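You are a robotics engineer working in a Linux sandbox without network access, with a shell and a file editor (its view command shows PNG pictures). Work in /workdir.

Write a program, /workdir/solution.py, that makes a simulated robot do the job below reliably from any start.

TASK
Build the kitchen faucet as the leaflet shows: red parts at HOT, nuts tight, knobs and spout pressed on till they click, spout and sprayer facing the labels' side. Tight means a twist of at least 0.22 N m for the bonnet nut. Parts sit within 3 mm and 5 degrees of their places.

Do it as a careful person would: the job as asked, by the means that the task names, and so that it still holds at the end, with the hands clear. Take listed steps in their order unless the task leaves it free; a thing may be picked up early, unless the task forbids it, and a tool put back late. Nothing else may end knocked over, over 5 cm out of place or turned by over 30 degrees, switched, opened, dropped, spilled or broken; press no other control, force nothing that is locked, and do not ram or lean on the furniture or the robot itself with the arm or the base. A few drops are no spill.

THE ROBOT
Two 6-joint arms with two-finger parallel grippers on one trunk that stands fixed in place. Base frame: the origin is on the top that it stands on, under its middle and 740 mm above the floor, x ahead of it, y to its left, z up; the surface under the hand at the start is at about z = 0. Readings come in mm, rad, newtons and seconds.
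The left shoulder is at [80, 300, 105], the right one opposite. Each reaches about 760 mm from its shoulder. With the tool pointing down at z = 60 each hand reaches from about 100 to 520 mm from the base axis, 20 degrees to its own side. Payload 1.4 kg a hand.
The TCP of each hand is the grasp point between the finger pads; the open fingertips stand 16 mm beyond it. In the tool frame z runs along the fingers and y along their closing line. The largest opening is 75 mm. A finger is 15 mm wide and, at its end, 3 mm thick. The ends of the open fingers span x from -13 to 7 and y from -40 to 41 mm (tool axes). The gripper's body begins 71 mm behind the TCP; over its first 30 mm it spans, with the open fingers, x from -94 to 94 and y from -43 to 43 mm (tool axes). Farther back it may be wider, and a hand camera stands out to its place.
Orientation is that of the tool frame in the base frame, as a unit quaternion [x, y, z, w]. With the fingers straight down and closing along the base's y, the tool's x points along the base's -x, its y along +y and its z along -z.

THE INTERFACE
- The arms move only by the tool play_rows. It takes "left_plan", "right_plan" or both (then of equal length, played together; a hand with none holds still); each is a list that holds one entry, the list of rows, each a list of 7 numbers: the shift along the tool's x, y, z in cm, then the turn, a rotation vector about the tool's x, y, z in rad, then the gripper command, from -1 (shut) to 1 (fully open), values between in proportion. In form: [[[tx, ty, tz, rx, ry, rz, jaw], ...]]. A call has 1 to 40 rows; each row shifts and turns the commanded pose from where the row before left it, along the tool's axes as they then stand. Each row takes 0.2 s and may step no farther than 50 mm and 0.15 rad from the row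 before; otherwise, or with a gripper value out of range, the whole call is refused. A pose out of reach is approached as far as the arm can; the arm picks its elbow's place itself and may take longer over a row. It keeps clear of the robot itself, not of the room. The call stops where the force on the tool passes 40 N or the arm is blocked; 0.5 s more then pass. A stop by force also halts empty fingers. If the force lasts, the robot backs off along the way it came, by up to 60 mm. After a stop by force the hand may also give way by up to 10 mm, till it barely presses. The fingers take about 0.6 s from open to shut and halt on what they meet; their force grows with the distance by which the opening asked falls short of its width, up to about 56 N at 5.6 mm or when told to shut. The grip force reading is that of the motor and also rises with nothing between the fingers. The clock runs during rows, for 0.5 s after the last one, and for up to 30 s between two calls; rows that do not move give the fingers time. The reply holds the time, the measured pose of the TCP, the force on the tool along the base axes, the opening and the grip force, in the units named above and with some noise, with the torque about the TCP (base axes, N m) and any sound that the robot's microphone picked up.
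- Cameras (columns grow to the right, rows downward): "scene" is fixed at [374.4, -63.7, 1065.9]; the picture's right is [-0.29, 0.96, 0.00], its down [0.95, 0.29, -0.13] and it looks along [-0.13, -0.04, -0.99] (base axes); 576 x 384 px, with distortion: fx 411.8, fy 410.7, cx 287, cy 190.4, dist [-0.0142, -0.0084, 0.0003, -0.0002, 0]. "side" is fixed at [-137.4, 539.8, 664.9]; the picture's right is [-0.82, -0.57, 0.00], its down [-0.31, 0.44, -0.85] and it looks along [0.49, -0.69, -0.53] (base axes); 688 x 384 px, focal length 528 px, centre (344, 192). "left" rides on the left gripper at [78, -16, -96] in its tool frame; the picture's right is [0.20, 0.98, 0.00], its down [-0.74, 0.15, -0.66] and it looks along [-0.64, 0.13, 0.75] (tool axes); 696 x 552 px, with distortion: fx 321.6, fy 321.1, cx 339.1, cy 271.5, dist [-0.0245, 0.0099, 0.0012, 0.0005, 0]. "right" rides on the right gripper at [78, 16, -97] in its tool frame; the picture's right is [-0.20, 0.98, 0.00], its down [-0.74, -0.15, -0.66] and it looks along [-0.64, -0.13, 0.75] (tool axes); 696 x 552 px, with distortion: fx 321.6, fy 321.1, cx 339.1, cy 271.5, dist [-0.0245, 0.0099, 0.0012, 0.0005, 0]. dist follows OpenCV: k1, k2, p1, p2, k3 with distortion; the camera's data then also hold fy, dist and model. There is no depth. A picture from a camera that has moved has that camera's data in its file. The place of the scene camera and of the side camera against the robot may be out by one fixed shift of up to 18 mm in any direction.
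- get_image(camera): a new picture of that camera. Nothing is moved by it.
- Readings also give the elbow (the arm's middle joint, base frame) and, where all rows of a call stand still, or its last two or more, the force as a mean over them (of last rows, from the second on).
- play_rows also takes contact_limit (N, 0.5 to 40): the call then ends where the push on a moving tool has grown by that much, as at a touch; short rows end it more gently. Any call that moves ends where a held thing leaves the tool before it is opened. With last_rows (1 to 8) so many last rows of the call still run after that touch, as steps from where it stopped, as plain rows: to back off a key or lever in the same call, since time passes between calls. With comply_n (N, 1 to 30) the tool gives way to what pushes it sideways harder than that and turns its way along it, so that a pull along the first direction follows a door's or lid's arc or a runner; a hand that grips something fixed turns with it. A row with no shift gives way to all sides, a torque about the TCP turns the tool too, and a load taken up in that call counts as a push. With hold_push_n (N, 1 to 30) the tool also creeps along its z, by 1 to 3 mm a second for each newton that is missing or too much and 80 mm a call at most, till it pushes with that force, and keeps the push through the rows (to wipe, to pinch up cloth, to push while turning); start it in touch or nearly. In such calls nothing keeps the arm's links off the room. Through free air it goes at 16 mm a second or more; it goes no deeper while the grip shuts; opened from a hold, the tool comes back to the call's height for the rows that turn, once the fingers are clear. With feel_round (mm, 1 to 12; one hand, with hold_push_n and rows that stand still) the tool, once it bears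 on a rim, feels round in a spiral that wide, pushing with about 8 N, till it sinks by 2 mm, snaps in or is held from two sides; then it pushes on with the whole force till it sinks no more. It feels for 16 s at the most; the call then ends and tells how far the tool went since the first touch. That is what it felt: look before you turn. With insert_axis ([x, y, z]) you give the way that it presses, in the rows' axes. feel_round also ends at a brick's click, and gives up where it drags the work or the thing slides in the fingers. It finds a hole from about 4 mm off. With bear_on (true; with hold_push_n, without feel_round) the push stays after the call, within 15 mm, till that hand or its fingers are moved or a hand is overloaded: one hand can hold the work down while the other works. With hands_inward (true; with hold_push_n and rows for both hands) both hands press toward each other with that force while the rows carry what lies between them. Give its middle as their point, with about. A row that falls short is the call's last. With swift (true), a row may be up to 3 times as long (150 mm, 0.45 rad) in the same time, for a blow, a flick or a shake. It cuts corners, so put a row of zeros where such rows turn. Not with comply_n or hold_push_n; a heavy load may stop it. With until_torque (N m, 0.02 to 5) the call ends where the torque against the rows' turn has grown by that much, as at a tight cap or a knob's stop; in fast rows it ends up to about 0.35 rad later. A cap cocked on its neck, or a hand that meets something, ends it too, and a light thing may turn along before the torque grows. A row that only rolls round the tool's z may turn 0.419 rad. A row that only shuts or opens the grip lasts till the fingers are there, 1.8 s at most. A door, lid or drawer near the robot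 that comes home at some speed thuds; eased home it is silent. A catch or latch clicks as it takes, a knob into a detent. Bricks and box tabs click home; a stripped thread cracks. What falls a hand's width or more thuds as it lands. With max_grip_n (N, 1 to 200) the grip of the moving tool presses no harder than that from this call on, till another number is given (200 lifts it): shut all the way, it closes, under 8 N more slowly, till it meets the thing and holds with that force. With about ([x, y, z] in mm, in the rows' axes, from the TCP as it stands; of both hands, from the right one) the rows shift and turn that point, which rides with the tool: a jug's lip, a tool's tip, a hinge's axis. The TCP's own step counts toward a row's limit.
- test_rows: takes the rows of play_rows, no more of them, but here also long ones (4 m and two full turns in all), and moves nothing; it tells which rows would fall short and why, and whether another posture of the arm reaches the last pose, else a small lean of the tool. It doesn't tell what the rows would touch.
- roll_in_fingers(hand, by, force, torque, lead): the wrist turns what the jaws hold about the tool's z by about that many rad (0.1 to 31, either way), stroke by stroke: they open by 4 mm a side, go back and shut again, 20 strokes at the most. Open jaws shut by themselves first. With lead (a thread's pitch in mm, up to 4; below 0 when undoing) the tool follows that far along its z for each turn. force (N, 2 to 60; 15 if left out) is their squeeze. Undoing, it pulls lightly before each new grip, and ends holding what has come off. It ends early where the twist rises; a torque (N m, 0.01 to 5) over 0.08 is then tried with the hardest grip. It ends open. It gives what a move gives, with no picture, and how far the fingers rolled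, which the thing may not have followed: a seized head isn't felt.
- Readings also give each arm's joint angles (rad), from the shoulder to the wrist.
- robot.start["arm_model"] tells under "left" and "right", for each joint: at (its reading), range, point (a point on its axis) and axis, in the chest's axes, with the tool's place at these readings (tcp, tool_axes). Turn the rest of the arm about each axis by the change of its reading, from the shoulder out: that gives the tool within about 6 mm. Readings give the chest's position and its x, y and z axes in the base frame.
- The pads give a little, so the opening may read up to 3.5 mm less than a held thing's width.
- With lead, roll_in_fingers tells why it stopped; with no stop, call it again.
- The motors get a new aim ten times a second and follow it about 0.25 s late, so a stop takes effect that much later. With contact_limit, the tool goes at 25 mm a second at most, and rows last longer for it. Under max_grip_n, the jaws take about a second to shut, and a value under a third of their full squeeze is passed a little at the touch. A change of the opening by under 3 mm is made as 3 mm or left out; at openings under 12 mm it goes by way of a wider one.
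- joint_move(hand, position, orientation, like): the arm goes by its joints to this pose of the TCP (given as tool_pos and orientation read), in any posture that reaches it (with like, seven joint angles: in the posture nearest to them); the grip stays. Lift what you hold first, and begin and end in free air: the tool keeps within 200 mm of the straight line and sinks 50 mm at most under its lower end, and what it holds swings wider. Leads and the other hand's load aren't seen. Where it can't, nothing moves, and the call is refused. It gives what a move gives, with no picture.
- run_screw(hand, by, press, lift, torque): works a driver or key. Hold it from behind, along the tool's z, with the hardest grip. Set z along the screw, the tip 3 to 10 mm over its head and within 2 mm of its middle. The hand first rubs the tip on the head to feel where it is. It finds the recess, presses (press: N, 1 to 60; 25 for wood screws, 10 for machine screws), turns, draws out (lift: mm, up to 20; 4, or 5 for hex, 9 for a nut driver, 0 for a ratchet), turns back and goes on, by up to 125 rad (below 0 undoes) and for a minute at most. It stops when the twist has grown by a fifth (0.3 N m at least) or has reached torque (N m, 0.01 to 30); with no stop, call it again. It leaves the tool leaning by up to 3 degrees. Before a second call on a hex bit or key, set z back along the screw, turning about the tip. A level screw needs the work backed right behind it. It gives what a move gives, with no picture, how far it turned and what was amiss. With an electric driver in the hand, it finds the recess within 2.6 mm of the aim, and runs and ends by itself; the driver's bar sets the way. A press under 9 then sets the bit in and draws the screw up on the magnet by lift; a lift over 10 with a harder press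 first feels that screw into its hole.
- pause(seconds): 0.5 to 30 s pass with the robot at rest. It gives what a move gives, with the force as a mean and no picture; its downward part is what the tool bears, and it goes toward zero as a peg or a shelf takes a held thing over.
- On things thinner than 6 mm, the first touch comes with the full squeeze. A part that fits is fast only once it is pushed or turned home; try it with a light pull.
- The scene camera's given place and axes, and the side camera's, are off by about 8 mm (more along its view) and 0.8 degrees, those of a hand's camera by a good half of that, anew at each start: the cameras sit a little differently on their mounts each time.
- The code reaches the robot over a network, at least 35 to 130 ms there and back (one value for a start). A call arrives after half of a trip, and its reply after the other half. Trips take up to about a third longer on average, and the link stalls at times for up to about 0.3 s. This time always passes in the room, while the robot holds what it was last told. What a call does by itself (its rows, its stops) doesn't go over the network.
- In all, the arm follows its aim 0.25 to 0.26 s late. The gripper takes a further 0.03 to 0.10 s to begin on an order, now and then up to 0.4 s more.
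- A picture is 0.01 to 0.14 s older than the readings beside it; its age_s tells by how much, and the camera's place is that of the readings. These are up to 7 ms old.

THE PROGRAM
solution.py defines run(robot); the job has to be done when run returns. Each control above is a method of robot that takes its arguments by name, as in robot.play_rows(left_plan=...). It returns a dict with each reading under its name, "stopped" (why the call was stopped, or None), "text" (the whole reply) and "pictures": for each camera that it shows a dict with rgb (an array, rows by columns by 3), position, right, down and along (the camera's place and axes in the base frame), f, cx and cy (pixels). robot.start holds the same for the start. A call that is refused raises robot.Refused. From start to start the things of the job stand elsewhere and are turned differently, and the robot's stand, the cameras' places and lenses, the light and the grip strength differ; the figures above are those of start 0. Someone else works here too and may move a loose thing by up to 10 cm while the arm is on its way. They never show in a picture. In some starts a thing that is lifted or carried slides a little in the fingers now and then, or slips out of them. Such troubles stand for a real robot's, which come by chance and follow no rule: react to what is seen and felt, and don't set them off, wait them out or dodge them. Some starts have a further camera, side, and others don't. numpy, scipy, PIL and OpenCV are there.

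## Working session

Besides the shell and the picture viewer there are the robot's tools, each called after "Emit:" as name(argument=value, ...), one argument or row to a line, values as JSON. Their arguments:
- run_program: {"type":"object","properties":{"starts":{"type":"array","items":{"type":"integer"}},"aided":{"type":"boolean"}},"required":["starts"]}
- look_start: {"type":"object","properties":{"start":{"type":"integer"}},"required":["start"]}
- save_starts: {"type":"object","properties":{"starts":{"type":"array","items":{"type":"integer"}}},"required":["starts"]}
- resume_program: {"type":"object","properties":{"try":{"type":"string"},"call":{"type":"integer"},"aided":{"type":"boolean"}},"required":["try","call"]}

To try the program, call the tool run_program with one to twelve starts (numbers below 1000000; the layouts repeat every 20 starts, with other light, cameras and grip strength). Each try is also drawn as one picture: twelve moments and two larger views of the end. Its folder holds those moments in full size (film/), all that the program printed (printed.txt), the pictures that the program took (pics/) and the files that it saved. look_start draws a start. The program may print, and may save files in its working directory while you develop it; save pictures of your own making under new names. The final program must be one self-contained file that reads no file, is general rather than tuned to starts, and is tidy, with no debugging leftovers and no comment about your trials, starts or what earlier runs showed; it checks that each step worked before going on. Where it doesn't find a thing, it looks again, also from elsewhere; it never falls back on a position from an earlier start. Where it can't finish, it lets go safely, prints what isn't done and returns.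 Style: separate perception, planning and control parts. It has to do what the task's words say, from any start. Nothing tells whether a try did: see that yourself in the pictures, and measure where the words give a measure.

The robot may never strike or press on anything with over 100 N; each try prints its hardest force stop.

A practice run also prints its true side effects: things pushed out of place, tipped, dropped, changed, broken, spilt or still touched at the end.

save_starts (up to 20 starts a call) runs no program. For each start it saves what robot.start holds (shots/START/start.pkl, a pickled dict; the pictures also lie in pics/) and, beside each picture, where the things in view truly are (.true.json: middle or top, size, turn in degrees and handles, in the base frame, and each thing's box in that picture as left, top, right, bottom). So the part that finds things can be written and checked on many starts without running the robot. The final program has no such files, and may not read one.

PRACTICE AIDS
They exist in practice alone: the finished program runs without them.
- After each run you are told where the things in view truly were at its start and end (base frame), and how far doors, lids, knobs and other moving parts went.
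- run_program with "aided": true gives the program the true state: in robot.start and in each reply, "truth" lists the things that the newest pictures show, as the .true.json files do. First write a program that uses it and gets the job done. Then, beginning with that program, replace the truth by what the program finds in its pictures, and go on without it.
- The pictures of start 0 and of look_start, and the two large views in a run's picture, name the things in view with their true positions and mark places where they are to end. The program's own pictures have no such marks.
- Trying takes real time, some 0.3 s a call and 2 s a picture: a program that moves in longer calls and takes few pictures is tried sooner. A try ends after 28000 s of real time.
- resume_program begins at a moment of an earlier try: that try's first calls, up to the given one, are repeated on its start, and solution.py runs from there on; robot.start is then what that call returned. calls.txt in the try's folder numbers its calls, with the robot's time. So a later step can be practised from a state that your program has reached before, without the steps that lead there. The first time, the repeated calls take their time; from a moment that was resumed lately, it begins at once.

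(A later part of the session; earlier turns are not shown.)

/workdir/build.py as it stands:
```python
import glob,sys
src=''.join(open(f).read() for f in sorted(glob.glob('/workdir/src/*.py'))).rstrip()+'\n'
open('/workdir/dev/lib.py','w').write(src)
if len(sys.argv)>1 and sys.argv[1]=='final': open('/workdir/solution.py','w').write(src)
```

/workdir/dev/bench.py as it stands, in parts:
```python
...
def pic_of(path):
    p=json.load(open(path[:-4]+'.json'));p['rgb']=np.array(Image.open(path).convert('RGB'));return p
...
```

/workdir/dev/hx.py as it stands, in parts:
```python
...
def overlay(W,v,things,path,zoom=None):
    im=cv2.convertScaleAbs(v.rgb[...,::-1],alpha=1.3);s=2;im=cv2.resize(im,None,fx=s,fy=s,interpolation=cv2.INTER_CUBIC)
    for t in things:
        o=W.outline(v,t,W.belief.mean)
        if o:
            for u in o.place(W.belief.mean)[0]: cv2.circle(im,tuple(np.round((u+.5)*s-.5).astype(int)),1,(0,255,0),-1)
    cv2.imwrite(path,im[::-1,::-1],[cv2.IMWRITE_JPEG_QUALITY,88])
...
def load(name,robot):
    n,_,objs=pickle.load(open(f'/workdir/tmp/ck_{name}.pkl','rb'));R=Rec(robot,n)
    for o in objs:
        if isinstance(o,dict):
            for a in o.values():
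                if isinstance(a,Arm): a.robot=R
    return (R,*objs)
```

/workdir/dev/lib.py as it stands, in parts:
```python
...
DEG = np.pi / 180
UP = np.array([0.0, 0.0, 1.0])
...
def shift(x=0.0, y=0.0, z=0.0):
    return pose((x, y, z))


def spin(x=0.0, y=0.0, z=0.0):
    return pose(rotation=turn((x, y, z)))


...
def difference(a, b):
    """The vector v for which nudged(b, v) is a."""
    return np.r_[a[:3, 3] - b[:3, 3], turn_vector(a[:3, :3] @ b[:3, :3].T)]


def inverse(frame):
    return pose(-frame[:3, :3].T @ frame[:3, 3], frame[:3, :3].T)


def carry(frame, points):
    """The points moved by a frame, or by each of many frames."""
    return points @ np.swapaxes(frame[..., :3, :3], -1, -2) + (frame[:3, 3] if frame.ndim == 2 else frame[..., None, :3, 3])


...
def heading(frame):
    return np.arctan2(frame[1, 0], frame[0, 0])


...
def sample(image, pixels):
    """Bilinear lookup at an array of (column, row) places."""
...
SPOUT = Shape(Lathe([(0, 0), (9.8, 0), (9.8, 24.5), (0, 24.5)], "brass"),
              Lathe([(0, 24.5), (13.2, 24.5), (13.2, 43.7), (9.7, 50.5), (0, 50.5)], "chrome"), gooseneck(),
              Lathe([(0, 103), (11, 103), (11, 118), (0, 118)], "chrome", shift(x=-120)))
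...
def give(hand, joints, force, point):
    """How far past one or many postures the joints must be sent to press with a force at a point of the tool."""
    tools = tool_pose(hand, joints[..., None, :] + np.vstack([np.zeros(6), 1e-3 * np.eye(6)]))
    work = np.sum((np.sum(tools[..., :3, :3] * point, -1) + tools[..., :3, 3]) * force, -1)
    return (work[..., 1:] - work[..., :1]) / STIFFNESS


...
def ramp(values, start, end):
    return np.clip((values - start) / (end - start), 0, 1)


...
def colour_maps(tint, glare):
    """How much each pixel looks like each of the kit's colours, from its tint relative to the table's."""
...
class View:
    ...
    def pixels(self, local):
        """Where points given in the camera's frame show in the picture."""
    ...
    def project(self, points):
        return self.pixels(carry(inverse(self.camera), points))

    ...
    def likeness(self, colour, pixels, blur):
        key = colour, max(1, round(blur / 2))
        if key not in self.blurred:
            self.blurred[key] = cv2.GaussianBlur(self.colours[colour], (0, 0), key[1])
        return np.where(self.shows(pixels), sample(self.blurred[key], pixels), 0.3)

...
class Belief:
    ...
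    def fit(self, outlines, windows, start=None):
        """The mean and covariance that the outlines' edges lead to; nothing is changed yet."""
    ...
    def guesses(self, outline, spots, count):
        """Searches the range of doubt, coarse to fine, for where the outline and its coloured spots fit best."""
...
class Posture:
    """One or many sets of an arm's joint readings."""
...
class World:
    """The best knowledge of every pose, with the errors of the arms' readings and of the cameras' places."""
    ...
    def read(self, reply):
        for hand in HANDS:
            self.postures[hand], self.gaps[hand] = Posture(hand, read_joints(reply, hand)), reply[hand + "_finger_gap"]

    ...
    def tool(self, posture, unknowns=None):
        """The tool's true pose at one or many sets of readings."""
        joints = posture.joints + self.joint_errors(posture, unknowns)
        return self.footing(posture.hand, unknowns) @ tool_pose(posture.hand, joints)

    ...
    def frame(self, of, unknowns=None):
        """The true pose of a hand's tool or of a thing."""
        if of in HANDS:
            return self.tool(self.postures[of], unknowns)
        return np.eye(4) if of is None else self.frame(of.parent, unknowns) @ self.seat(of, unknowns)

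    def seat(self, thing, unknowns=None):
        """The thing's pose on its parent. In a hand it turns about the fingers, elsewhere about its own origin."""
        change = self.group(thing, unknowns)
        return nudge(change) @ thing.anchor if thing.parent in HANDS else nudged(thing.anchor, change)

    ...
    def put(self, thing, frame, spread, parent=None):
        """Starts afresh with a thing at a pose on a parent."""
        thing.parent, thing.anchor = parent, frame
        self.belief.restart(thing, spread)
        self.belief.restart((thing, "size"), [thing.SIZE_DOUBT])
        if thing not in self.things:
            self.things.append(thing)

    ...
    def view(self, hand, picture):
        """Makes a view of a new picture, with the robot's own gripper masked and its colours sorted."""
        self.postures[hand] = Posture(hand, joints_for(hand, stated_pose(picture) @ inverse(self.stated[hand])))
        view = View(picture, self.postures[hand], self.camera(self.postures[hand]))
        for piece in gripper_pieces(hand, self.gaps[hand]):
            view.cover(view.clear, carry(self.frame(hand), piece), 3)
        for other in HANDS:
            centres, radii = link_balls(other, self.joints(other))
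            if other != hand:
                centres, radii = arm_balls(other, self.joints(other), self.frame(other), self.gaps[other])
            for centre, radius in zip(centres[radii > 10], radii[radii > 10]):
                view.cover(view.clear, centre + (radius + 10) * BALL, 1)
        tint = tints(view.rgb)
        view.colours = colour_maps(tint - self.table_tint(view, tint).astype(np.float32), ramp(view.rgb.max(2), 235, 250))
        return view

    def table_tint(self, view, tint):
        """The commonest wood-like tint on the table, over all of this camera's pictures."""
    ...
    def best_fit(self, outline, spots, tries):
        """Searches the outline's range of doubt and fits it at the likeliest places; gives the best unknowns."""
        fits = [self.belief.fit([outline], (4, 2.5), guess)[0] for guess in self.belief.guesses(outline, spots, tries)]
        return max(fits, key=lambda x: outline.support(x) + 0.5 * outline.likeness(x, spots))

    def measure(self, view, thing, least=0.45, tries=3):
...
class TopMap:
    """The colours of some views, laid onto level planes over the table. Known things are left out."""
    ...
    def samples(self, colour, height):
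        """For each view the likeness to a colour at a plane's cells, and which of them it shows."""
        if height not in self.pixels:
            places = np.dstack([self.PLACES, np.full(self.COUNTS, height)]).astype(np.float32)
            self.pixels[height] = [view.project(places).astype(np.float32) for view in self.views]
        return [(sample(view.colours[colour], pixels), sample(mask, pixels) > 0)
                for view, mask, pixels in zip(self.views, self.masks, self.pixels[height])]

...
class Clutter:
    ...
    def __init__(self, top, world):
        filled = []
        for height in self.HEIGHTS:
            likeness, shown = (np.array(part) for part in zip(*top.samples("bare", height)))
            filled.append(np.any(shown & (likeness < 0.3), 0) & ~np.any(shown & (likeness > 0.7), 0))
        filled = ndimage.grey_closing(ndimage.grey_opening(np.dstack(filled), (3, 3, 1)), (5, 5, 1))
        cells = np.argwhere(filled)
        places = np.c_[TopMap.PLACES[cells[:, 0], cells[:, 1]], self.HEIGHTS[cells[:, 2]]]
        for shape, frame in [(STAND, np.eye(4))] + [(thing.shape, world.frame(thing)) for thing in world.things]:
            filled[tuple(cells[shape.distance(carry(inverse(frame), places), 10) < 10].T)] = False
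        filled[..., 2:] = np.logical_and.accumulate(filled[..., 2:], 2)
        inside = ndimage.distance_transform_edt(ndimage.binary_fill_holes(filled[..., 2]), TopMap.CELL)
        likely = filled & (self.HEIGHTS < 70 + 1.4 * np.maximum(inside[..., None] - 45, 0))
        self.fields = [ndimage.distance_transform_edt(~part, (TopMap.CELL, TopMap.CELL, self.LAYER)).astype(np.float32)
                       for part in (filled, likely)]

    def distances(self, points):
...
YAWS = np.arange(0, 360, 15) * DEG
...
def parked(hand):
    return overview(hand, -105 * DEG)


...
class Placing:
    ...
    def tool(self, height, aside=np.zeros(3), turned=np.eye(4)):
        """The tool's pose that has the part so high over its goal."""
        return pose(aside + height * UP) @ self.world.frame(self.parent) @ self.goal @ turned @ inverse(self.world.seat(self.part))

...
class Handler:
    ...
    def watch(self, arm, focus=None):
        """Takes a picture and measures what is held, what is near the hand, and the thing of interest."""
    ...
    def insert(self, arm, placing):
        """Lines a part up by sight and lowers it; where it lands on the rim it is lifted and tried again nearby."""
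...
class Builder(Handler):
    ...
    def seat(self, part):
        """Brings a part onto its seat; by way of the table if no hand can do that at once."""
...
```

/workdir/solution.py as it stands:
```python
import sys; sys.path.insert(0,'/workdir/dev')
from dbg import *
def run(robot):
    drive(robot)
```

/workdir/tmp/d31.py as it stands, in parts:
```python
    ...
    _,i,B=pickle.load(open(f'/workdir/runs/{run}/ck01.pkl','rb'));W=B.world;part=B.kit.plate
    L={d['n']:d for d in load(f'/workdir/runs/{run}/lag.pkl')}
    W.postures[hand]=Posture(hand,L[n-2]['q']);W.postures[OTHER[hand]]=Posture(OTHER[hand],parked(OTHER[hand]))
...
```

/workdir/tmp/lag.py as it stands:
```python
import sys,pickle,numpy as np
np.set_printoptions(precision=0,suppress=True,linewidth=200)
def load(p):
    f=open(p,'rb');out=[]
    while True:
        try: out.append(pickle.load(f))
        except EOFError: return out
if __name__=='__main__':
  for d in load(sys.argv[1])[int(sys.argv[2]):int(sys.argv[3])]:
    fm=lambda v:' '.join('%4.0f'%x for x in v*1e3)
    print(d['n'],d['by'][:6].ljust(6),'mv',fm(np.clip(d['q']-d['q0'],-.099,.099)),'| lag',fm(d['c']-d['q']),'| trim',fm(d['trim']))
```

View /workdir/tmp/a.png

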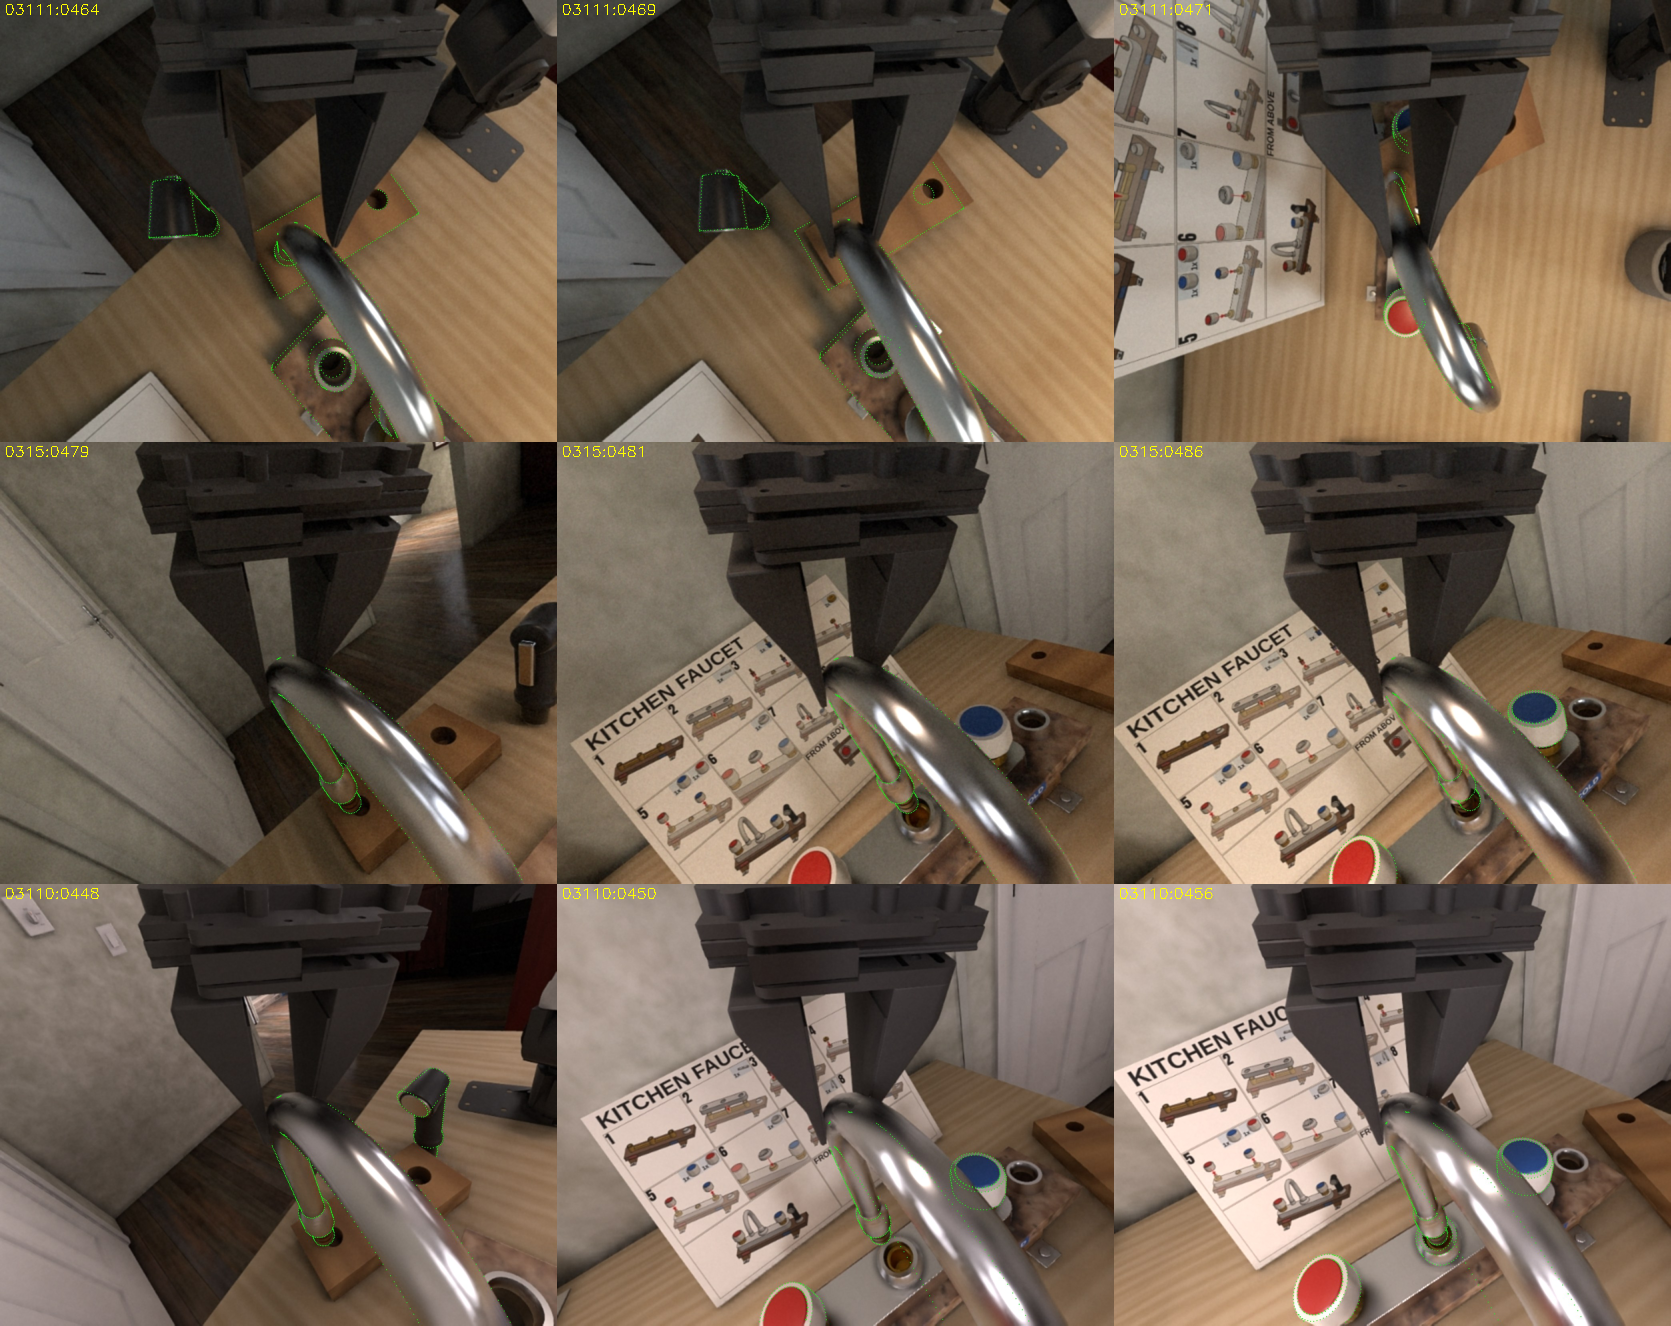

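```bash
cd /workdir && ls runs/031_start5/pics | sed -n '1,4p;$p'; ls runs/031_start5/pics | wc -l; cat > tmp/pp.py <<'E'
import sys,glob,cv2,numpy as np
def pic(run,n):
    calls=[l.split() for l in open(f'/workdir/runs/{run}/calls.txt')]
    k=sum(1 for c in calls if c[0].isdigit() and int(c[0])<=n and c[-1]=='get_image')
    fs=sorted(f for f in glob.glob(f'/workdir/runs/{run}/pics/*.png') if not f.split('/')[-1].startswith('000'))
    return fs[k-1]
if __name__=='__main__':
    ims=[]
    for run,a,b in (('031_start5',479,481),('031_start10',448,450)):
        A,B=(cv2.imread(pic(run,n))[::-1,::-1] for n in (a,b));print(pic(run,a),pic(run,b))
        e=cv2.Canny(cv2.GaussianBlur(A,(0,0),1),20,50);C=B.copy();C[e>0]=(0,255,0)
        ims.append(np.hstack([cv2.resize(x[220:552,280:660],None,fx=2,fy=2) for x in (A,C)]))
    cv2.imwrite('/workdir/tmp/a.png',np.vstack(ims))
E
python3 tmp/pp.py
```

```text
000_left.json
000_left.png
000_right.json
000_right.png
593_right.png
264
/workdir/runs/031_start5/pics/527_right.png /workdir/runs/031_start5/pics/529_right.png
/workdir/runs/031_start10/pics/500_right.png /workdir/runs/031_start10/pics/502_right.png
```

View /workdir/tmp/a.png

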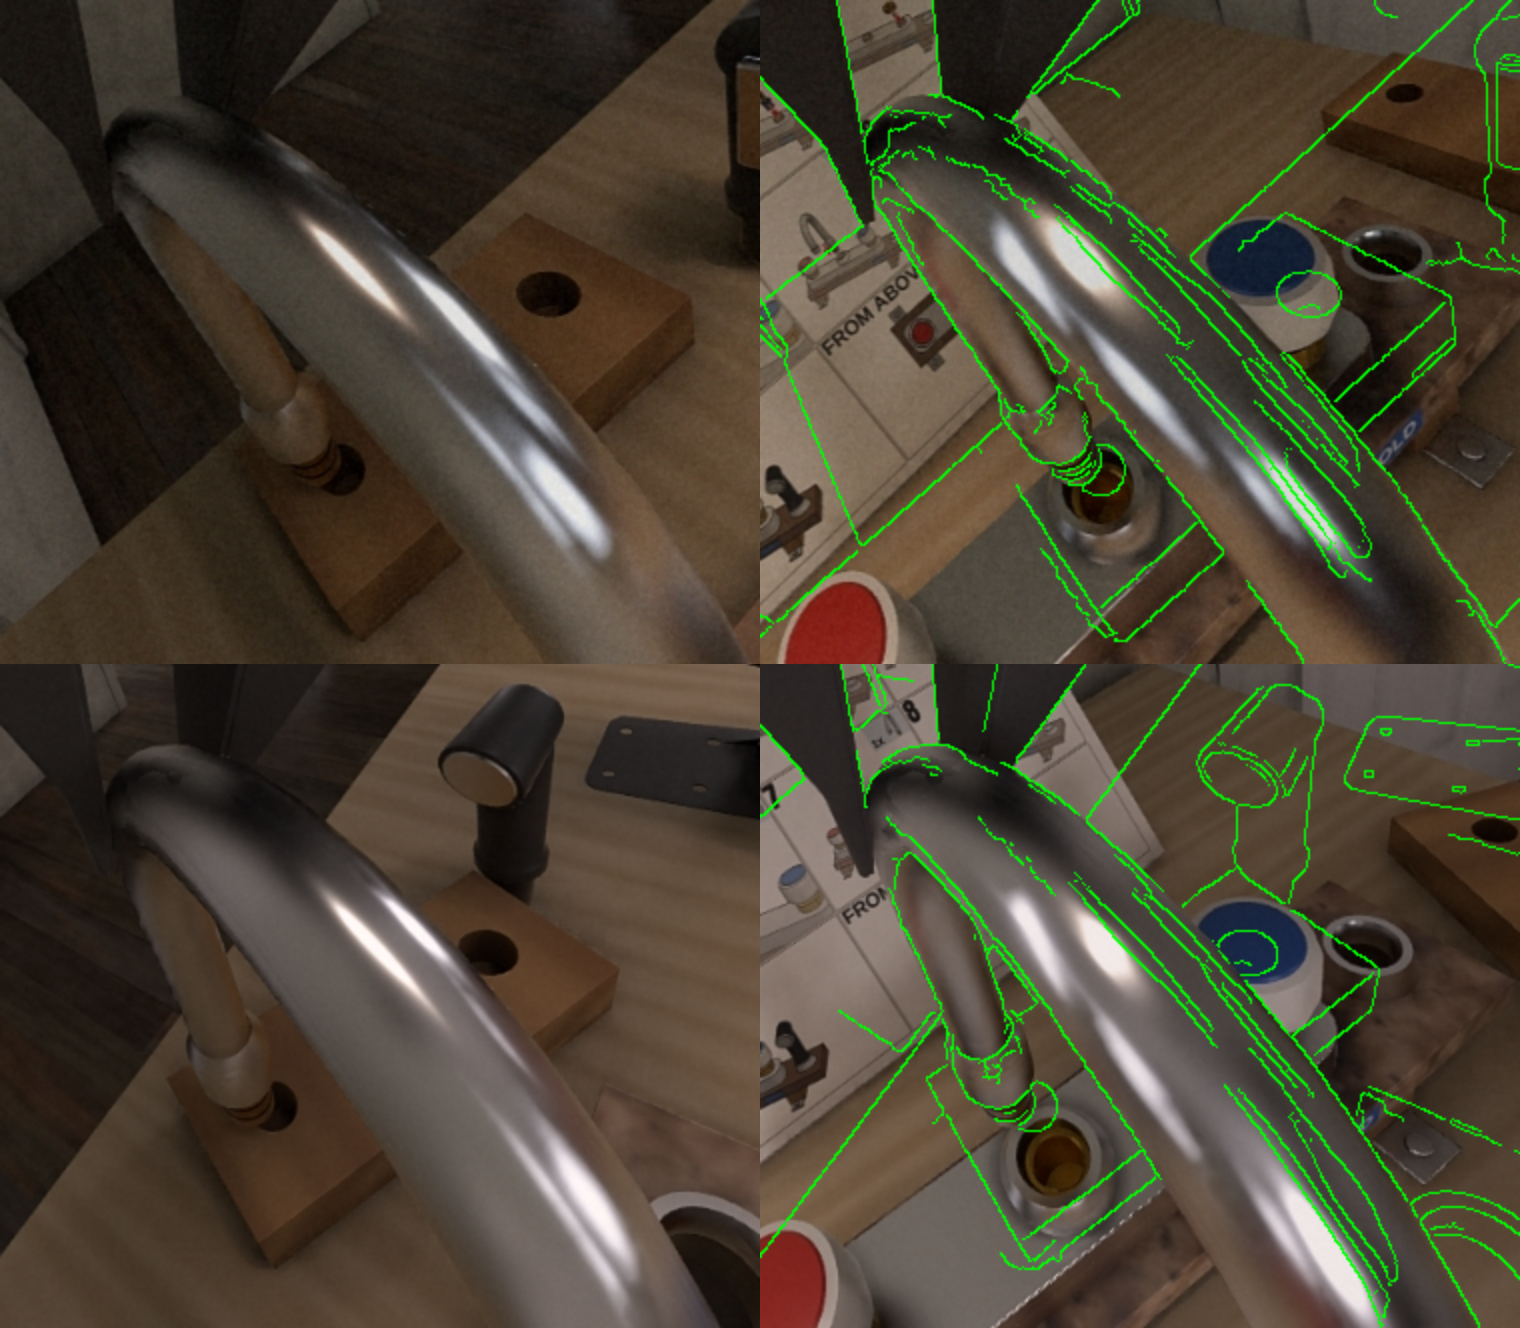

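```bash
cd /workdir
df -h /workdir | tail -1; cat dev/bench.py | head -50; cat > tmp/d32.py <<'E'
import sys,os;sys.path.insert(0,'/workdir/dev');os.chdir('/workdir/tmp')
from hx import *
for f in sorted(glob.glob('/workdir/runs/03[01]_start*/ck12.pkl')):
    n,i,B=pickle.load(open(f,'rb'));W=B.world;k=B.kit
    F=W.frame(k.spout);H=W.frame(k.holder);rel=inverse(H)@F
    print(f[14:-9],'up in spout frame',(F[2,:2]/DEG),'in holder',rel[:3,3],'yaw %.0f'%(heading(rel)/DEG))
print(SPOUT.middle)
E
OMP_NUM_THREADS=1 python3 tmp/d32.py; cat src/15_solids.py | sed -n 130,200p
```

```text
/dev/vda        252G  9.5G   72G  12% /
"""offline survey benchmark"""
from sv import *
import json,sys
from PIL import Image
def pic_of(path):
    p=json.load(open(path[:-4]+'.json'));p['rgb']=np.array(Image.open(path).convert('RGB'));return p
def from_run(run,k,first=0,count=12):
    st=pickle.load(open(f'/workdir/shots/{k}/start.pkl','rb'))
    fs=[f for f in sorted(glob.glob(f'/workdir/runs/{run}/pics/*.png')) if int(os.path.basename(f)[:3])>first and ('left' in f or 'right' in f)][:count]
    return st,[('left' if 'left' in f else 'right',pic_of(f)) for f in fs]
def case(name):
    if isinstance(name,int):
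        st,D,truth=load_survey(name);return name,st,[(h,r['pictures'][h]) for h,r in D],truth
    k=int(name.split('start')[1]);st,P=from_run(name,k)
    return k,st,P,load_survey(k%20 if k%20<10 else k%20+20)[2]
def setup(name):
    k,st,P,truth=case(name);W=World(st);V=[]
    for h in dict.fromkeys(h for h,_ in P):
        W.gaps={g:75. for g in HANDS};W.measure_mount(h,[p for g,p in P if g==h])
        V+=[W.view(h,p) for g,p in P if g==h];W.postures[h]=Posture(h,parked(h))
    return W,V,true_things(k,truth)
def errors(W,kit,TT):
    out=[]
    for t in [kit.body,kit.holder]+kit.parts:
        nm={'holder':'parts holder'}.get(t.name,t.name)
        if t not in W.things: out.append((t.name,999,0));continue
        F=W.frame(t);c=[(np.linalg.norm((F-G)[:2,3]),wrap(heading(F)-heading(G),t.symmetry)/DEG if t.symmetry else 0) for n,_,G in TT if n==nm]
        out.append((t.name,*min(c)) if c else (t.name,-1,0))
    return out
030_start1 up in spout frame [ 1.01 -0.15] in holder [ -0.08 -55.72   6.75] yaw -180
030_start2 up in spout frame [ 1.08 -0.17] in holder [  0.55 -56.1    6.81] yaw 179
030_start3 up in spout frame [ 0.89 -0.09] in holder [  1.54 -55.76   6.81] yaw -180
031_start10 up in spout frame [ 1.2  -0.13] in holder [  0.23 -54.93   7.1 ] yaw 179
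031_start11 up in spout frame [ 1.03 -0.09] in holder [ -1.38 -55.38   6.78] yaw 179
031_start12 up in spout frame [ 0.98 -0.28] in holder [ -0.69 -56.93   6.97] yaw 179
031_start5 up in spout frame [ 1.24 -0.18] in holder [ -0.39 -54.76   7.04] yaw -180
[-58.9    0.    93.56]
    """A round tube along a line of points."""

    def __init__(self, line, radius, colour, frame=np.eye(4)):
        self.line, self.radius, self.colour, self.frame = np.array(line, float), radius, colour, frame

    def distance(self, points):
        nearest = np.full(points.shape[:-1], np.inf)
        for a, b in zip(self.line, self.line[1:]):
            share = np.clip((points - a) @ (b - a) / np.sum((b - a) ** 2), 0, 1)
            nearest = np.minimum(nearest, np.linalg.norm(points - a - share[..., None] * (b - a), axis=-1))
        return nearest - self.radius

    def core(self, spacing):
        return stacked(along(a, b, spacing) for a, b in zip(self.line, self.line[1:]))

    def skin(self, spacing):
        middles, directions = self.core(spacing)
        across = unit(np.cross(directions, [0.3, 1.0, 0.1]))
        return np.vstack([middles + self.radius * (c * across + s * np.cross(directions, across))
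                          for c, s, _ in ring_of(self.radius, 0, spacing)[1]])

    def pieces(self):
        return [np.vstack([a + self.radius * BALL, b + self.radius * BALL]) for a, b in zip(self.line, self.line[1:])]

    def edges(self, eye, spacing):
        middles, directions = self.core(spacing)
        sight = eye - middles
        sight -= np.sum(sight * directions, 1, keepdims=True) * directions
        cosine = np.minimum(self.radius / np.linalg.norm(sight, axis=1, keepdims=True), 1)
        across = unit(np.cross(directions, sight)) * np.sqrt(1 - cosine ** 2)
        return stacked((middles + self.radius * (cosine * unit(sight) + sign * across), directions) for sign in (-1, 1))


class Shape:
    """A rigid thing made of solids. The rough ones stand in the way, but their edges aren't relied on."""
    STEPS = np.r_[0.0, 0.6, 1.2, 2.0, np.geomspace(3, 200, 36)]

    def __init__(self, *exact, rough=()):
        self.exact, self.solids = exact, (*exact, *rough)
        self.inward = [inverse(s.frame) for s in self.solids]
        points = self.skin(6.0)
        self.middle = (points.min(0) + points.max(0)) / 2
        self.radius = np.linalg.norm(points - self.middle, axis=1).max() + 3
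        self.box = points.min(0) - 3, points.max(0) + 3
        self.colours = sorted({solid.colour for solid in self.solids} - {None})
        self.pieces = [carry(solid.frame, piece) for solid in self.solids for piece in solid.pieces()]

    def skin(self, spacing, colour=None):
        return np.vstack([carry(s.frame, s.skin(spacing)) for s in self.solids if colour in (None, s.colour)])

    def distance(self, points, limit=20.0, colour=None):
        """The signed distance of each point, or the limit where it is farther."""
        out = np.full(points.shape[:-1], float(limit))
        near = np.all((points > self.box[0] - limit) & (points < self.box[1] + limit), axis=-1)
        if near.any():
            out[near] = np.min([s.distance(carry(inward, points[near])) for s, inward in zip(self.solids, self.inward)
                                if colour in (None, s.colour)] + [out[near]], 0)
        return out

    def hides(self, points, eye, margin=-0.2):
        """Whether the shape stands between each point and the eye."""
        sight = eye - points
        steps = np.minimum(self.STEPS[:, None], np.linalg.norm(sight, axis=1))
        return (self.distance(points + steps[..., None] * unit(sight), max(margin, 0) + 1) < margin).any(0)

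    def edges(self, eye, spacing):
        found = [(s.frame, s.edges(carry(inward, eye), spacing)) for s, inward in zip(self.exact, self.inward)]
        points, directions = stacked((carry(f, p), d @ f[:3, :3].T) for f, (p, d) in found)
        keep = ~self.hides(points, eye)
        return points[keep], directions[keep]
```

```bash
cd /workdir && cat > tmp/d33.py <<'E'
import sys,os;sys.path.insert(0,'/workdir/dev');sys.path.insert(0,'/workdir/tmp');os.chdir('/workdir/tmp')
from hx import *
from bench import pic_of
from pp import pic
from lag import load
def fit_log():
    o=World.measure
    def m(W,v,t,*a,**k):
        b=inverse(W.frame(v.posture.hand))@W.frame(t);r=o(W,v,t,*a,**k);d=difference(inverse(W.frame(v.posture.hand))@W.frame(t),b)
        print(f'{t.name[-5:]} {r.support:.2f} {np.linalg.norm(d[:3]):.1f}/{np.linalg.norm(d[3:])/DEG:.1f}',end='; ');return r
    World.measure=m
fit_log()
class A:
    hand='right'
    def __init__(s,W): s.W=W
    def gap(s): return s.W.gaps['right']
    def pose(s): return s.W.frame('right')
    def look(s): s.v=s.W.view('right',pic_of(s.f));return s.v
for run,pre,grip,after in (('031_start5',(470,474),477,(479,481,486)),('031_start10',(440,443),446,(448,450,456)),('031_start12',(493,497),500,(502,504,511)),('031_start11',(460,464),467,(469,))):
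    n,i,B=pickle.load(open(f'/workdir/runs/{run}/ck12.pkl','rb'));W=B.world;k=B.kit;a=A(W);W.gaps['right']=40.
    L={d['n']:d for d in load(f'/workdir/runs/{run}/lag.pkl')};W.postures['left']=Posture('left',parked('left'))
    seen=[int(os.path.basename(f)[1:5]) for f in sorted(glob.glob(f'/workdir/runs/{run}/o*.jpg'))]
    for c in [c for c in seen if n<c<grip]: a.f=pic(run,c);B.watch(a,k.spout);print()
    W.postures['right']=Posture('right',L[grip]['q']);W.gaps['right']=18.5
    W.put(k.spout,inverse(a.pose())@W.frame(k.spout),B.HOLD_DOUBT,'right')
    for c in after:
        print(run,c,end=' ');a.f=pic(run,c);B.watch(a);print('\n    tip',W.seat(k.spout)[:3,3]);overlay(W,a.v,[k.spout],f'/workdir/tmp/h{run[-2:]}_{c}.jpg')
E
OMP_NUM_THREADS=1 /usr/bin/time -v python3 tmp/d33.py 2>&1 | cut -c1-250 | grep -v "^\s[A-LN-Z]\|^\sM[ai][jn]"
```

```text
bash: line 460: /usr/bin/time: No such file or directory
```

```bash
cd /workdir && cat > tmp/e3.py <<'E'
import sys;sys.path.insert(0,'dev');from ed import sub
sub('34_world.py','''        fits = [self.belief.fit([outline], (4, 2.5), guess)[0] for guess in self.belief.guesses(outline, spots, tries)]
''','''        fits = [self.belief.fit([outline], (4, 2.5), guess)[0] for guess in self.belief.guesses(outline, spots, tries)]
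        fits.append(self.belief.fit([outline], (2,))[0])
''')
sub('34_world.py','''        view.colours = colour_maps(tint - self.table_tint(view, tint).astype(np.float32), ramp(view.rgb.max(2), 235, 250))
''','''        maps = colour_maps(tint - self.table_tint(view, tint).astype(np.float32), ramp(view.rgb.max(2), 235, 250))
        view.colours = {colour: (255 * likeness + 0.5).astype(np.uint8) for colour, likeness in maps.items()}
''')
sub('30_view.py',"sample(self.blurred[key], pixels), 0.3)","sample(self.blurred[key], pixels) / 255, 0.3)")
sub('36_find.py','''            self.pixels[height] = [view.project(places).astype(np.float32) for view in self.views]
        return [(sample(view.colours[colour], pixels), sample(mask, pixels) > 0)
''','''            self.pixels = {kept: self.pixels[kept] for kept in list(self.pixels)[-3:]}
            self.pixels[height] = [view.project(places).astype(np.float16) for view in self.views]
        return [(sample(view.colours[colour], pixels) / np.float32(255), sample(mask, pixels) > 0)
''')
sub('36_find.py','''        self.fields = [ndimage.distance_transform_edt(~part, (TopMap.CELL, TopMap.CELL, self.LAYER)).astype(np.float32)
                       for part in (filled, likely)]
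''','''        self.fields = [self.field(part) for part in (filled, likely)]

    def field(self, filled):
        """Each cell's distance from the filled ones."""
        level = [cv2.distanceTransform(np.uint8(~layer), cv2.DIST_L2, cv2.DIST_MASK_PRECISE) for layer in np.moveaxis(filled, 2, 0)]
        level = (TopMap.CELL * np.minimum(np.dstack(level), 200)) ** 2
        return np.sqrt(np.dstack([np.min(level + np.float32(self.HEIGHTS - height) ** 2, 2) for height in self.HEIGHTS]))
''')
E
python3 tmp/e3.py && python3 build.py && OMP_NUM_THREADS=1 python3 tmp/mem.py; OMP_NUM_THREADS=1 python3 tmp/d33.py 2>&1 | cut -c1-250 | grep -A1 "^031"; grep -n "\.colours\[" src/*.py dev/*.py | grep -v lib.py | cut -c1-120
```

```text
import 89 MB 89
kit 100 MB 94
views 247 MB 247
stock 328 MB 328
23.86416745185852
031_start5 479 spout 0.72 0.9/3.6; spout 0.72 1.0/3.7; 
    tip [ 31. -55. 161.]
031_start5 481 spout 0.73 0.2/0.2; spout 0.42 13.6/3.8; 
    tip [ 31. -55. 161.]
031_start5 486 spout 0.74 0.3/0.1; spout 0.73 0.3/0.1;  knob 0.86 0.1/0.0;  knob 0.85 0.5/0.1; 
    tip [ 31. -55. 161.]
--
031_start10 448 spout 0.76 3.1/1.5; spout 0.77 3.3/1.6; rayer 0.66 0.6/0.1; 
    tip [ 21. -33. 158.]
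031_start10 450 spout 0.74 0.3/0.0; spout 0.24 16.2/5.4;  knob 0.89 1.6/0.2;  knob 0.63 0.4/0.1; 
    tip [ 21. -32. 158.]
031_start10 456 spout 0.74 0.2/0.1; spout 0.57 7.3/3.3;  knob 0.85 0.6/0.1;  knob 0.79 0.3/0.1;  ring 0.57 0.6/0.1; 
    tip [ 21. -32. 158.]
--
031_start12 502 spout 0.70 1.0/0.5; spout 0.69 1.5/0.8; body 0.68 0.9/0.1;  knob 0.57 0.1/0.0; t nut 0.80 0.0/0.0; plate 0.47 0.0/0.0; 
    tip [ 69.  -1. 115.]
031_start12 504 spout 0.64 0.2/0.2; spout 0.64 0.2/0.2;  knob 0.77 1.2/0.2; 
    tip [ 69.  -1. 115.]
031_start12 511 spout 0.71 0.3/0.2; spout 0.70 0.4/0.4;  knob 0.73 0.9/0.2; t nut 0.66 0.2/0.1;  ring 0.63 0.5/0.0; 
    tip [ 69.  -1. 115.]
--
031_start11 469 spout 0.41 9.1/4.6; spout 0.58 17.2/8.3; spout 0.65 17.5/8.6; body 0.72 1.5/0.2; older 0.28 0.0/0.0; rayer 0.69 0.1/0.1; 
    tip [-85.  -9. 111.]
src/30_view.py:82:            self.blurred[key] = cv2.GaussianBlur(self.colours[colour], (0, 0), key[1])
src/36_find.py:26:    return {**probes, "not " + shape.colours[on_top.sum(1).argmax()]: air, "table": scattered(ground[b
src/36_find.py:46:        return [(sample(view.colours[colour], pixels) / np.float32(255), sample(mask, pixels) > 0)
```

```bash
cd /workdir && for s in "5 476 500" "10 445 470" "12 499 520"; do set -- $s; ./lg 031_start$1 $2 $3 t | cut -c1-130 | head -9; python3 - <<E
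import sys;sys.path.insert(0,'tmp');from lag import *
for d in load('runs/031_start$1/lag.pkl'):
    if $2<d['n']<$2+13 and d['by'] in('settle','set_opening') or d['n']==$2+2: print('   ',d['n'],d['by'][:6],(d['c']-d['q'])*1e3,d['trim']*1e3,d['F'],d['T'])
E
done; for s in 5 10 12; do ./lg 031_start$s 440 700 | grep -A12 "STEP 14" | grep "bear\|snap" | cut -c1-150; done
```

```text
476 felt [1.1 0.5 -0.5] [0.0 0.2 0.0] F [1.5, 0.6, 1.2]
476 reached spout right cost 1.1 pitch 31 head -115 goal 0 miss [1.1 0.5 -0.5]
477 gap 18.9 58.8
485 settled x2 [0.6 0.5 1.7] [0.2 -0.1 -0.1]
489 settled x3 [0.7 0.9 1.4] [0.2 -0.3 0.1]
493 settled x3 [0.8 1.1 0.6] [0.1 -0.1 0.1]
494 felt [0.6 0.8 2.3] [0.1 0.1 0.1] F [0.4, 1.4, 2.3]
495 entered spout [-0.6 0.5 0.5] -> [-0.2 0.3 0.2]
500 left spout [0.4 0.1 2.0 0.7]
    477 set_op [ -2. -11.   7.  -7.   0.   0.] [-1. -2. -1. -0.  0. -0.] [1.1, 0.0, 1.9] [0.0, 0.07, -0.01]
    478 trace [ -0.   2. -22.  -3.   2.   6.] [-1. -2. -1. -0.  0. -0.] [-2.2, -0.3, -2.8] [-0.02, -0.02, 0.0]
    484 settle [ -2.  -6. -11. -12.  -7.  -1.] [0. 0. 0. 0. 0. 0.] [-1.2, -1.3, -3.0] [0.02, -0.03, 0.0]
    485 settle [ -0. -10.  -4. -18.  -8.   0.] [-1.  3.  0.  6.  1. -3.] [-0.9, -0.2, -2.4] [0.0, -0.05, 0.02]
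    487 settle [ -1.  -9.  -5. -18.  -8.   0.] [-0.  2.  4.  6.  1. -4.] [-1.6, -1.0, -2.7] [0.03, -0.05, 0.01]
    488 settle [ -3.  -9.  -4. -17.  -8.  -1.] [-1.  2.  5.  6.  1. -5.] [-0.2, 0.7, -1.8] [-0.02, -0.04, -0.01]
445 felt [0.4 -0.6 -0.3] [-0.0 0.2 -0.3] F [2.2, -0.9, 1.5]
445 reached spout right cost 1.2 pitch 21 head -132 goal 0 miss [0.4 -0.6 -0.3]
446 gap 18.7 56.3
455 settled x3 [1.7 0.5 -0.5] [0.1 -0.0 -0.1]
457 settled x1 [0.0 -0.2 -0.2] [0.0 0.1 -0.1]
460 settled x2 [-0.3 -0.3 0.4] [-0.0 -0.2 -0.2]
461 >> row 4 (right): touch
462 felt [-1.7 -0.5 7.4] [0.4 -0.8 -0.2] F [0.3, -0.3, 5.9]
463 entered spout [-0.0 0.2 6.1] -> [0.0 0.2 6.0]
    446 set_op [ -1. -16.  15.  -9.  -2.  -7.] [-2. -7.  4.  0. -1. -3.] [0.0, -0.9, 2.9] [0.11, 0.06, -0.08]
    447 trace [-4. -5. -6. -5. -7. -2.] [-2. -7.  4.  0. -1. -3.] [-1.1, 0.0, -2.7] [-0.05, 0.01, 0.02]
    453 settle [  3. -13.   0.   1. -12.   6.] [0. 0. 0. 0. 0. 0.] [-0.1, 0.5, -1.7] [-0.02, -0.09, -0.03]
    454 settle [  2. -14.   0.   3. -13.   5.] [ 1. -1.  5.  1.  1.  0.] [0.7, -0.3, -1.6] [0.01, -0.09, -0.03]
    455 settle [  3. -16.  -0.   4. -13.   6.] [ 1. -3.  6.  2.  2. -0.] [0.4, 1.0, 0.0] [-0.02, -0.04, 0.0]
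    457 settle [  3. -14.  -2.   1. -13.   5.] [ 2. -4.  7.  3.  2. -0.] [-0.3, 0.4, -1.2] [0.0, -0.1, 0.03]
499 felt [0.1 -0.3 -1.3] [0.2 0.5 -0.2] F [1.4, 0.3, 0.7]
499 reached spout right cost 2.1 pitch 29 head 68 goal 17 miss [0.1 -0.3 -1.3]
500 gap 18.3 55.7
510 settled x4 [1.8 1.7 4.3] [1.0 -0.7 0.1]
514 settled x3 [2.2 2.3 -0.5] [0.7 -0.4 0.0]
518 settled x3 [2.0 1.6 4.9] [0.7 -0.8 -0.0]
519 >> row 3 (right): touch
520 felt [0.4 0.7 2.5] [-0.1 0.1 -0.1] F [2.5, 2.2, 0.7]
    500 set_op [  2. -10.   7.  -9.   4.  -1.] [ 0.  0. -2.  1.  1. -0.] [1.5, 0.2, 1.5] [-0.03, 0.04, 0.03]
    501 trace [  0.   5. -24.  -0. -19.  -0.] [ 0.  0. -2.  1.  1. -0.] [-2.3, 0.2, -4.2] [-0.07, -0.04, 0.02]
    507 settle [  2. -13. -11. -18.  -7.   2.] [0. 0. 0. 0. 0. 0.] [2.0, 0.5, -1.1] [-0.04, 0.04, 0.0]
    509 settle [ -1. -11.  -9. -18.  -7.  -1.] [0. 0. 0. 0. 0. 0.] [-1.5, -1.6, -3.2] [-0.04, 0.02, 0.0]
    510 settle [  1.  -9.  -8. -17.  -6.   1.] [-0.  3.  2. 12.  6. -0.] [1.2, 1.1, 0.0] [-0.08, 0.01, -0.01]
512 bear 6 moved [-0.9 1.1 -1.1] [-0.0 0.3 0.2] F [0.2, -0.6, 6.4] T [-0.01, -0.06, 0.01]
513 bear 13 moved [-0.9 1.1 -1.0] [-0.0 0.5 0.1] F [-1.5, 0.2, 11.1] T [-0.03, -0.11, 0.03]
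514 >> heard: snap
514 bear 19 moved [1.4 -1.2 -1.8] [0.0 0.4 -0.1] F [1.1, -2.6, 16.7] T [0.39, 0.06, 0.18]
491 bear 6 moved [-0.6 0.5 -0.9] [-0.1 0.2 0.1] F [-0.3, -1.0, 3.9] T [0.08, -0.06, 0.01]
492 bear 13 moved [-1.3 0.6 -0.9] [0.0 0.4 0.1] F [1.0, 1.3, 11.0] T [0.0, 0.0, 0.03]
493 >> heard: snap
493 bear 19 moved [2.3 0.0 -1.9] [-0.3 -0.2 -0.0] F [2.5, 0.0, 17.0] T [0.03, 0.15, 0.06]
560 bear 6 moved [-1.3 -1.0 -1.8] [0.0 0.3 -0.3] F [0.6, -1.6, 8.9] T [0.06, 0.01, -0.02]
561 bear 13 moved [-1.3 0.2 -1.9] [0.1 0.6 -0.1] F [-0.3, 0.6, 11.6] T [-0.01, -0.17, 0.01]
562 >> heard: snap
562 bear 19 moved [0.9 -0.2 -2.7] [0.1 0.2 0.1] F [2.5, -2.0, 21.2] T [0.86, 0.75, 0.3]
```

```bash
cd /workdir && cat > tmp/d34.py <<'E'
import sys,os,re;sys.path.insert(0,'/workdir/dev');sys.path.insert(0,'/workdir/tmp');os.chdir('/workdir/tmp')
from hx import *
from lag import load
rows={}
for run in ('031_start5','031_start10','031_start12','031_start11'):
    n,i,B=pickle.load(open(f'/workdir/runs/{run}/ck12.pkl','rb'));W=B.world;k=B.kit
    txt=open(f'/workdir/runs/{run}/log.txt').read();goal=int(re.findall(r'reached spout (?:left|right).*goal (\d+)',txt)[0])
    for d in load(f'/workdir/runs/{run}/lag.pkl'):
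        if d['by']=='settle' and not (run.endswith('11') and d['held']=='spout'):
            name=d['held'];T=W.tool(Posture(d['hand'],d['q']))
            if name=='spout':
                F=W.frame(k.body)@k.spout.seat@shift(z=28)@spin(z=YAWS[goal]);pts=[carry(inverse(T)@F,np.array(p,float)) for p in ((0,0,90),(-1,0,90))]
            else: pts=[np.zeros(3)]*2
            a,b=(give(d['hand'],d['q'],UP,p) for p in pts)
            rows.setdefault(name,[]).append((a,b-a,d['c']-d['q']))
for name,r in rows.items():
    A=np.concatenate([np.c_[x[0],x[1]] for x in r]);y=np.concatenate([x[2] for x in r]);s=np.linalg.lstsq(A,y,rcond=None)[0]
    print(name,len(r),'W %.2f d %.0f'%(s[0],s[1]/s[0]),'res',(y-A@s).reshape(-1,6).std(0)*1e3,'mean',(y-A@s).reshape(-1,6).mean(0)*1e3)
E
OMP_NUM_THREADS=1 python3 tmp/d34.py
```

```text
deck plate 17 W 1.36 d 0 res [1. 3. 3. 3. 2. 2.] mean [-0. -2.  1.  1. -0. -1.]
red cartridge 24 W 0.44 d 0 res [2. 3. 4. 2. 2. 1.] mean [-1.  0. -3.  2. -0.  0.]
None 77 W 0.24 d 0 res [2. 4. 4. 3. 2. 4.] mean [-0. -2.  0.  1. -0. -0.]
blue cartridge 15 W 0.26 d 0 res [2. 3. 6. 5. 2. 2.] mean [-0.  1. -6.  1.  0. -0.]
bonnet nut 36 W 0.79 d 0 res [2. 2. 3. 3. 2. 2.] mean [-1. -1. -1.  2. -1. -0.]
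red knob 15 W 0.76 d 0 res [2. 4. 3. 3. 2. 2.] mean [ 0. -2.  1.  0. -1.  1.]
blue knob 18 W 0.60 d 0 res [1. 5. 8. 4. 1. 2.] mean [-0. -1. -2.  1. -1.  1.]
spout ring 25 W 0.54 d 0 res [3. 3. 3. 2. 2. 3.] mean [ 1. -2. -2.  2. -1.  2.]
spout 23 W 1.63 d 48 res [2. 4. 5. 4. 3. 2.] mean [ 1. -4.  0.  3. -2. -0.]
side sprayer 4 W 1.09 d 0 res [1. 1. 1. 1. 1. 3.] mean [-0. -3.  3.  1. -1.  1.]
```

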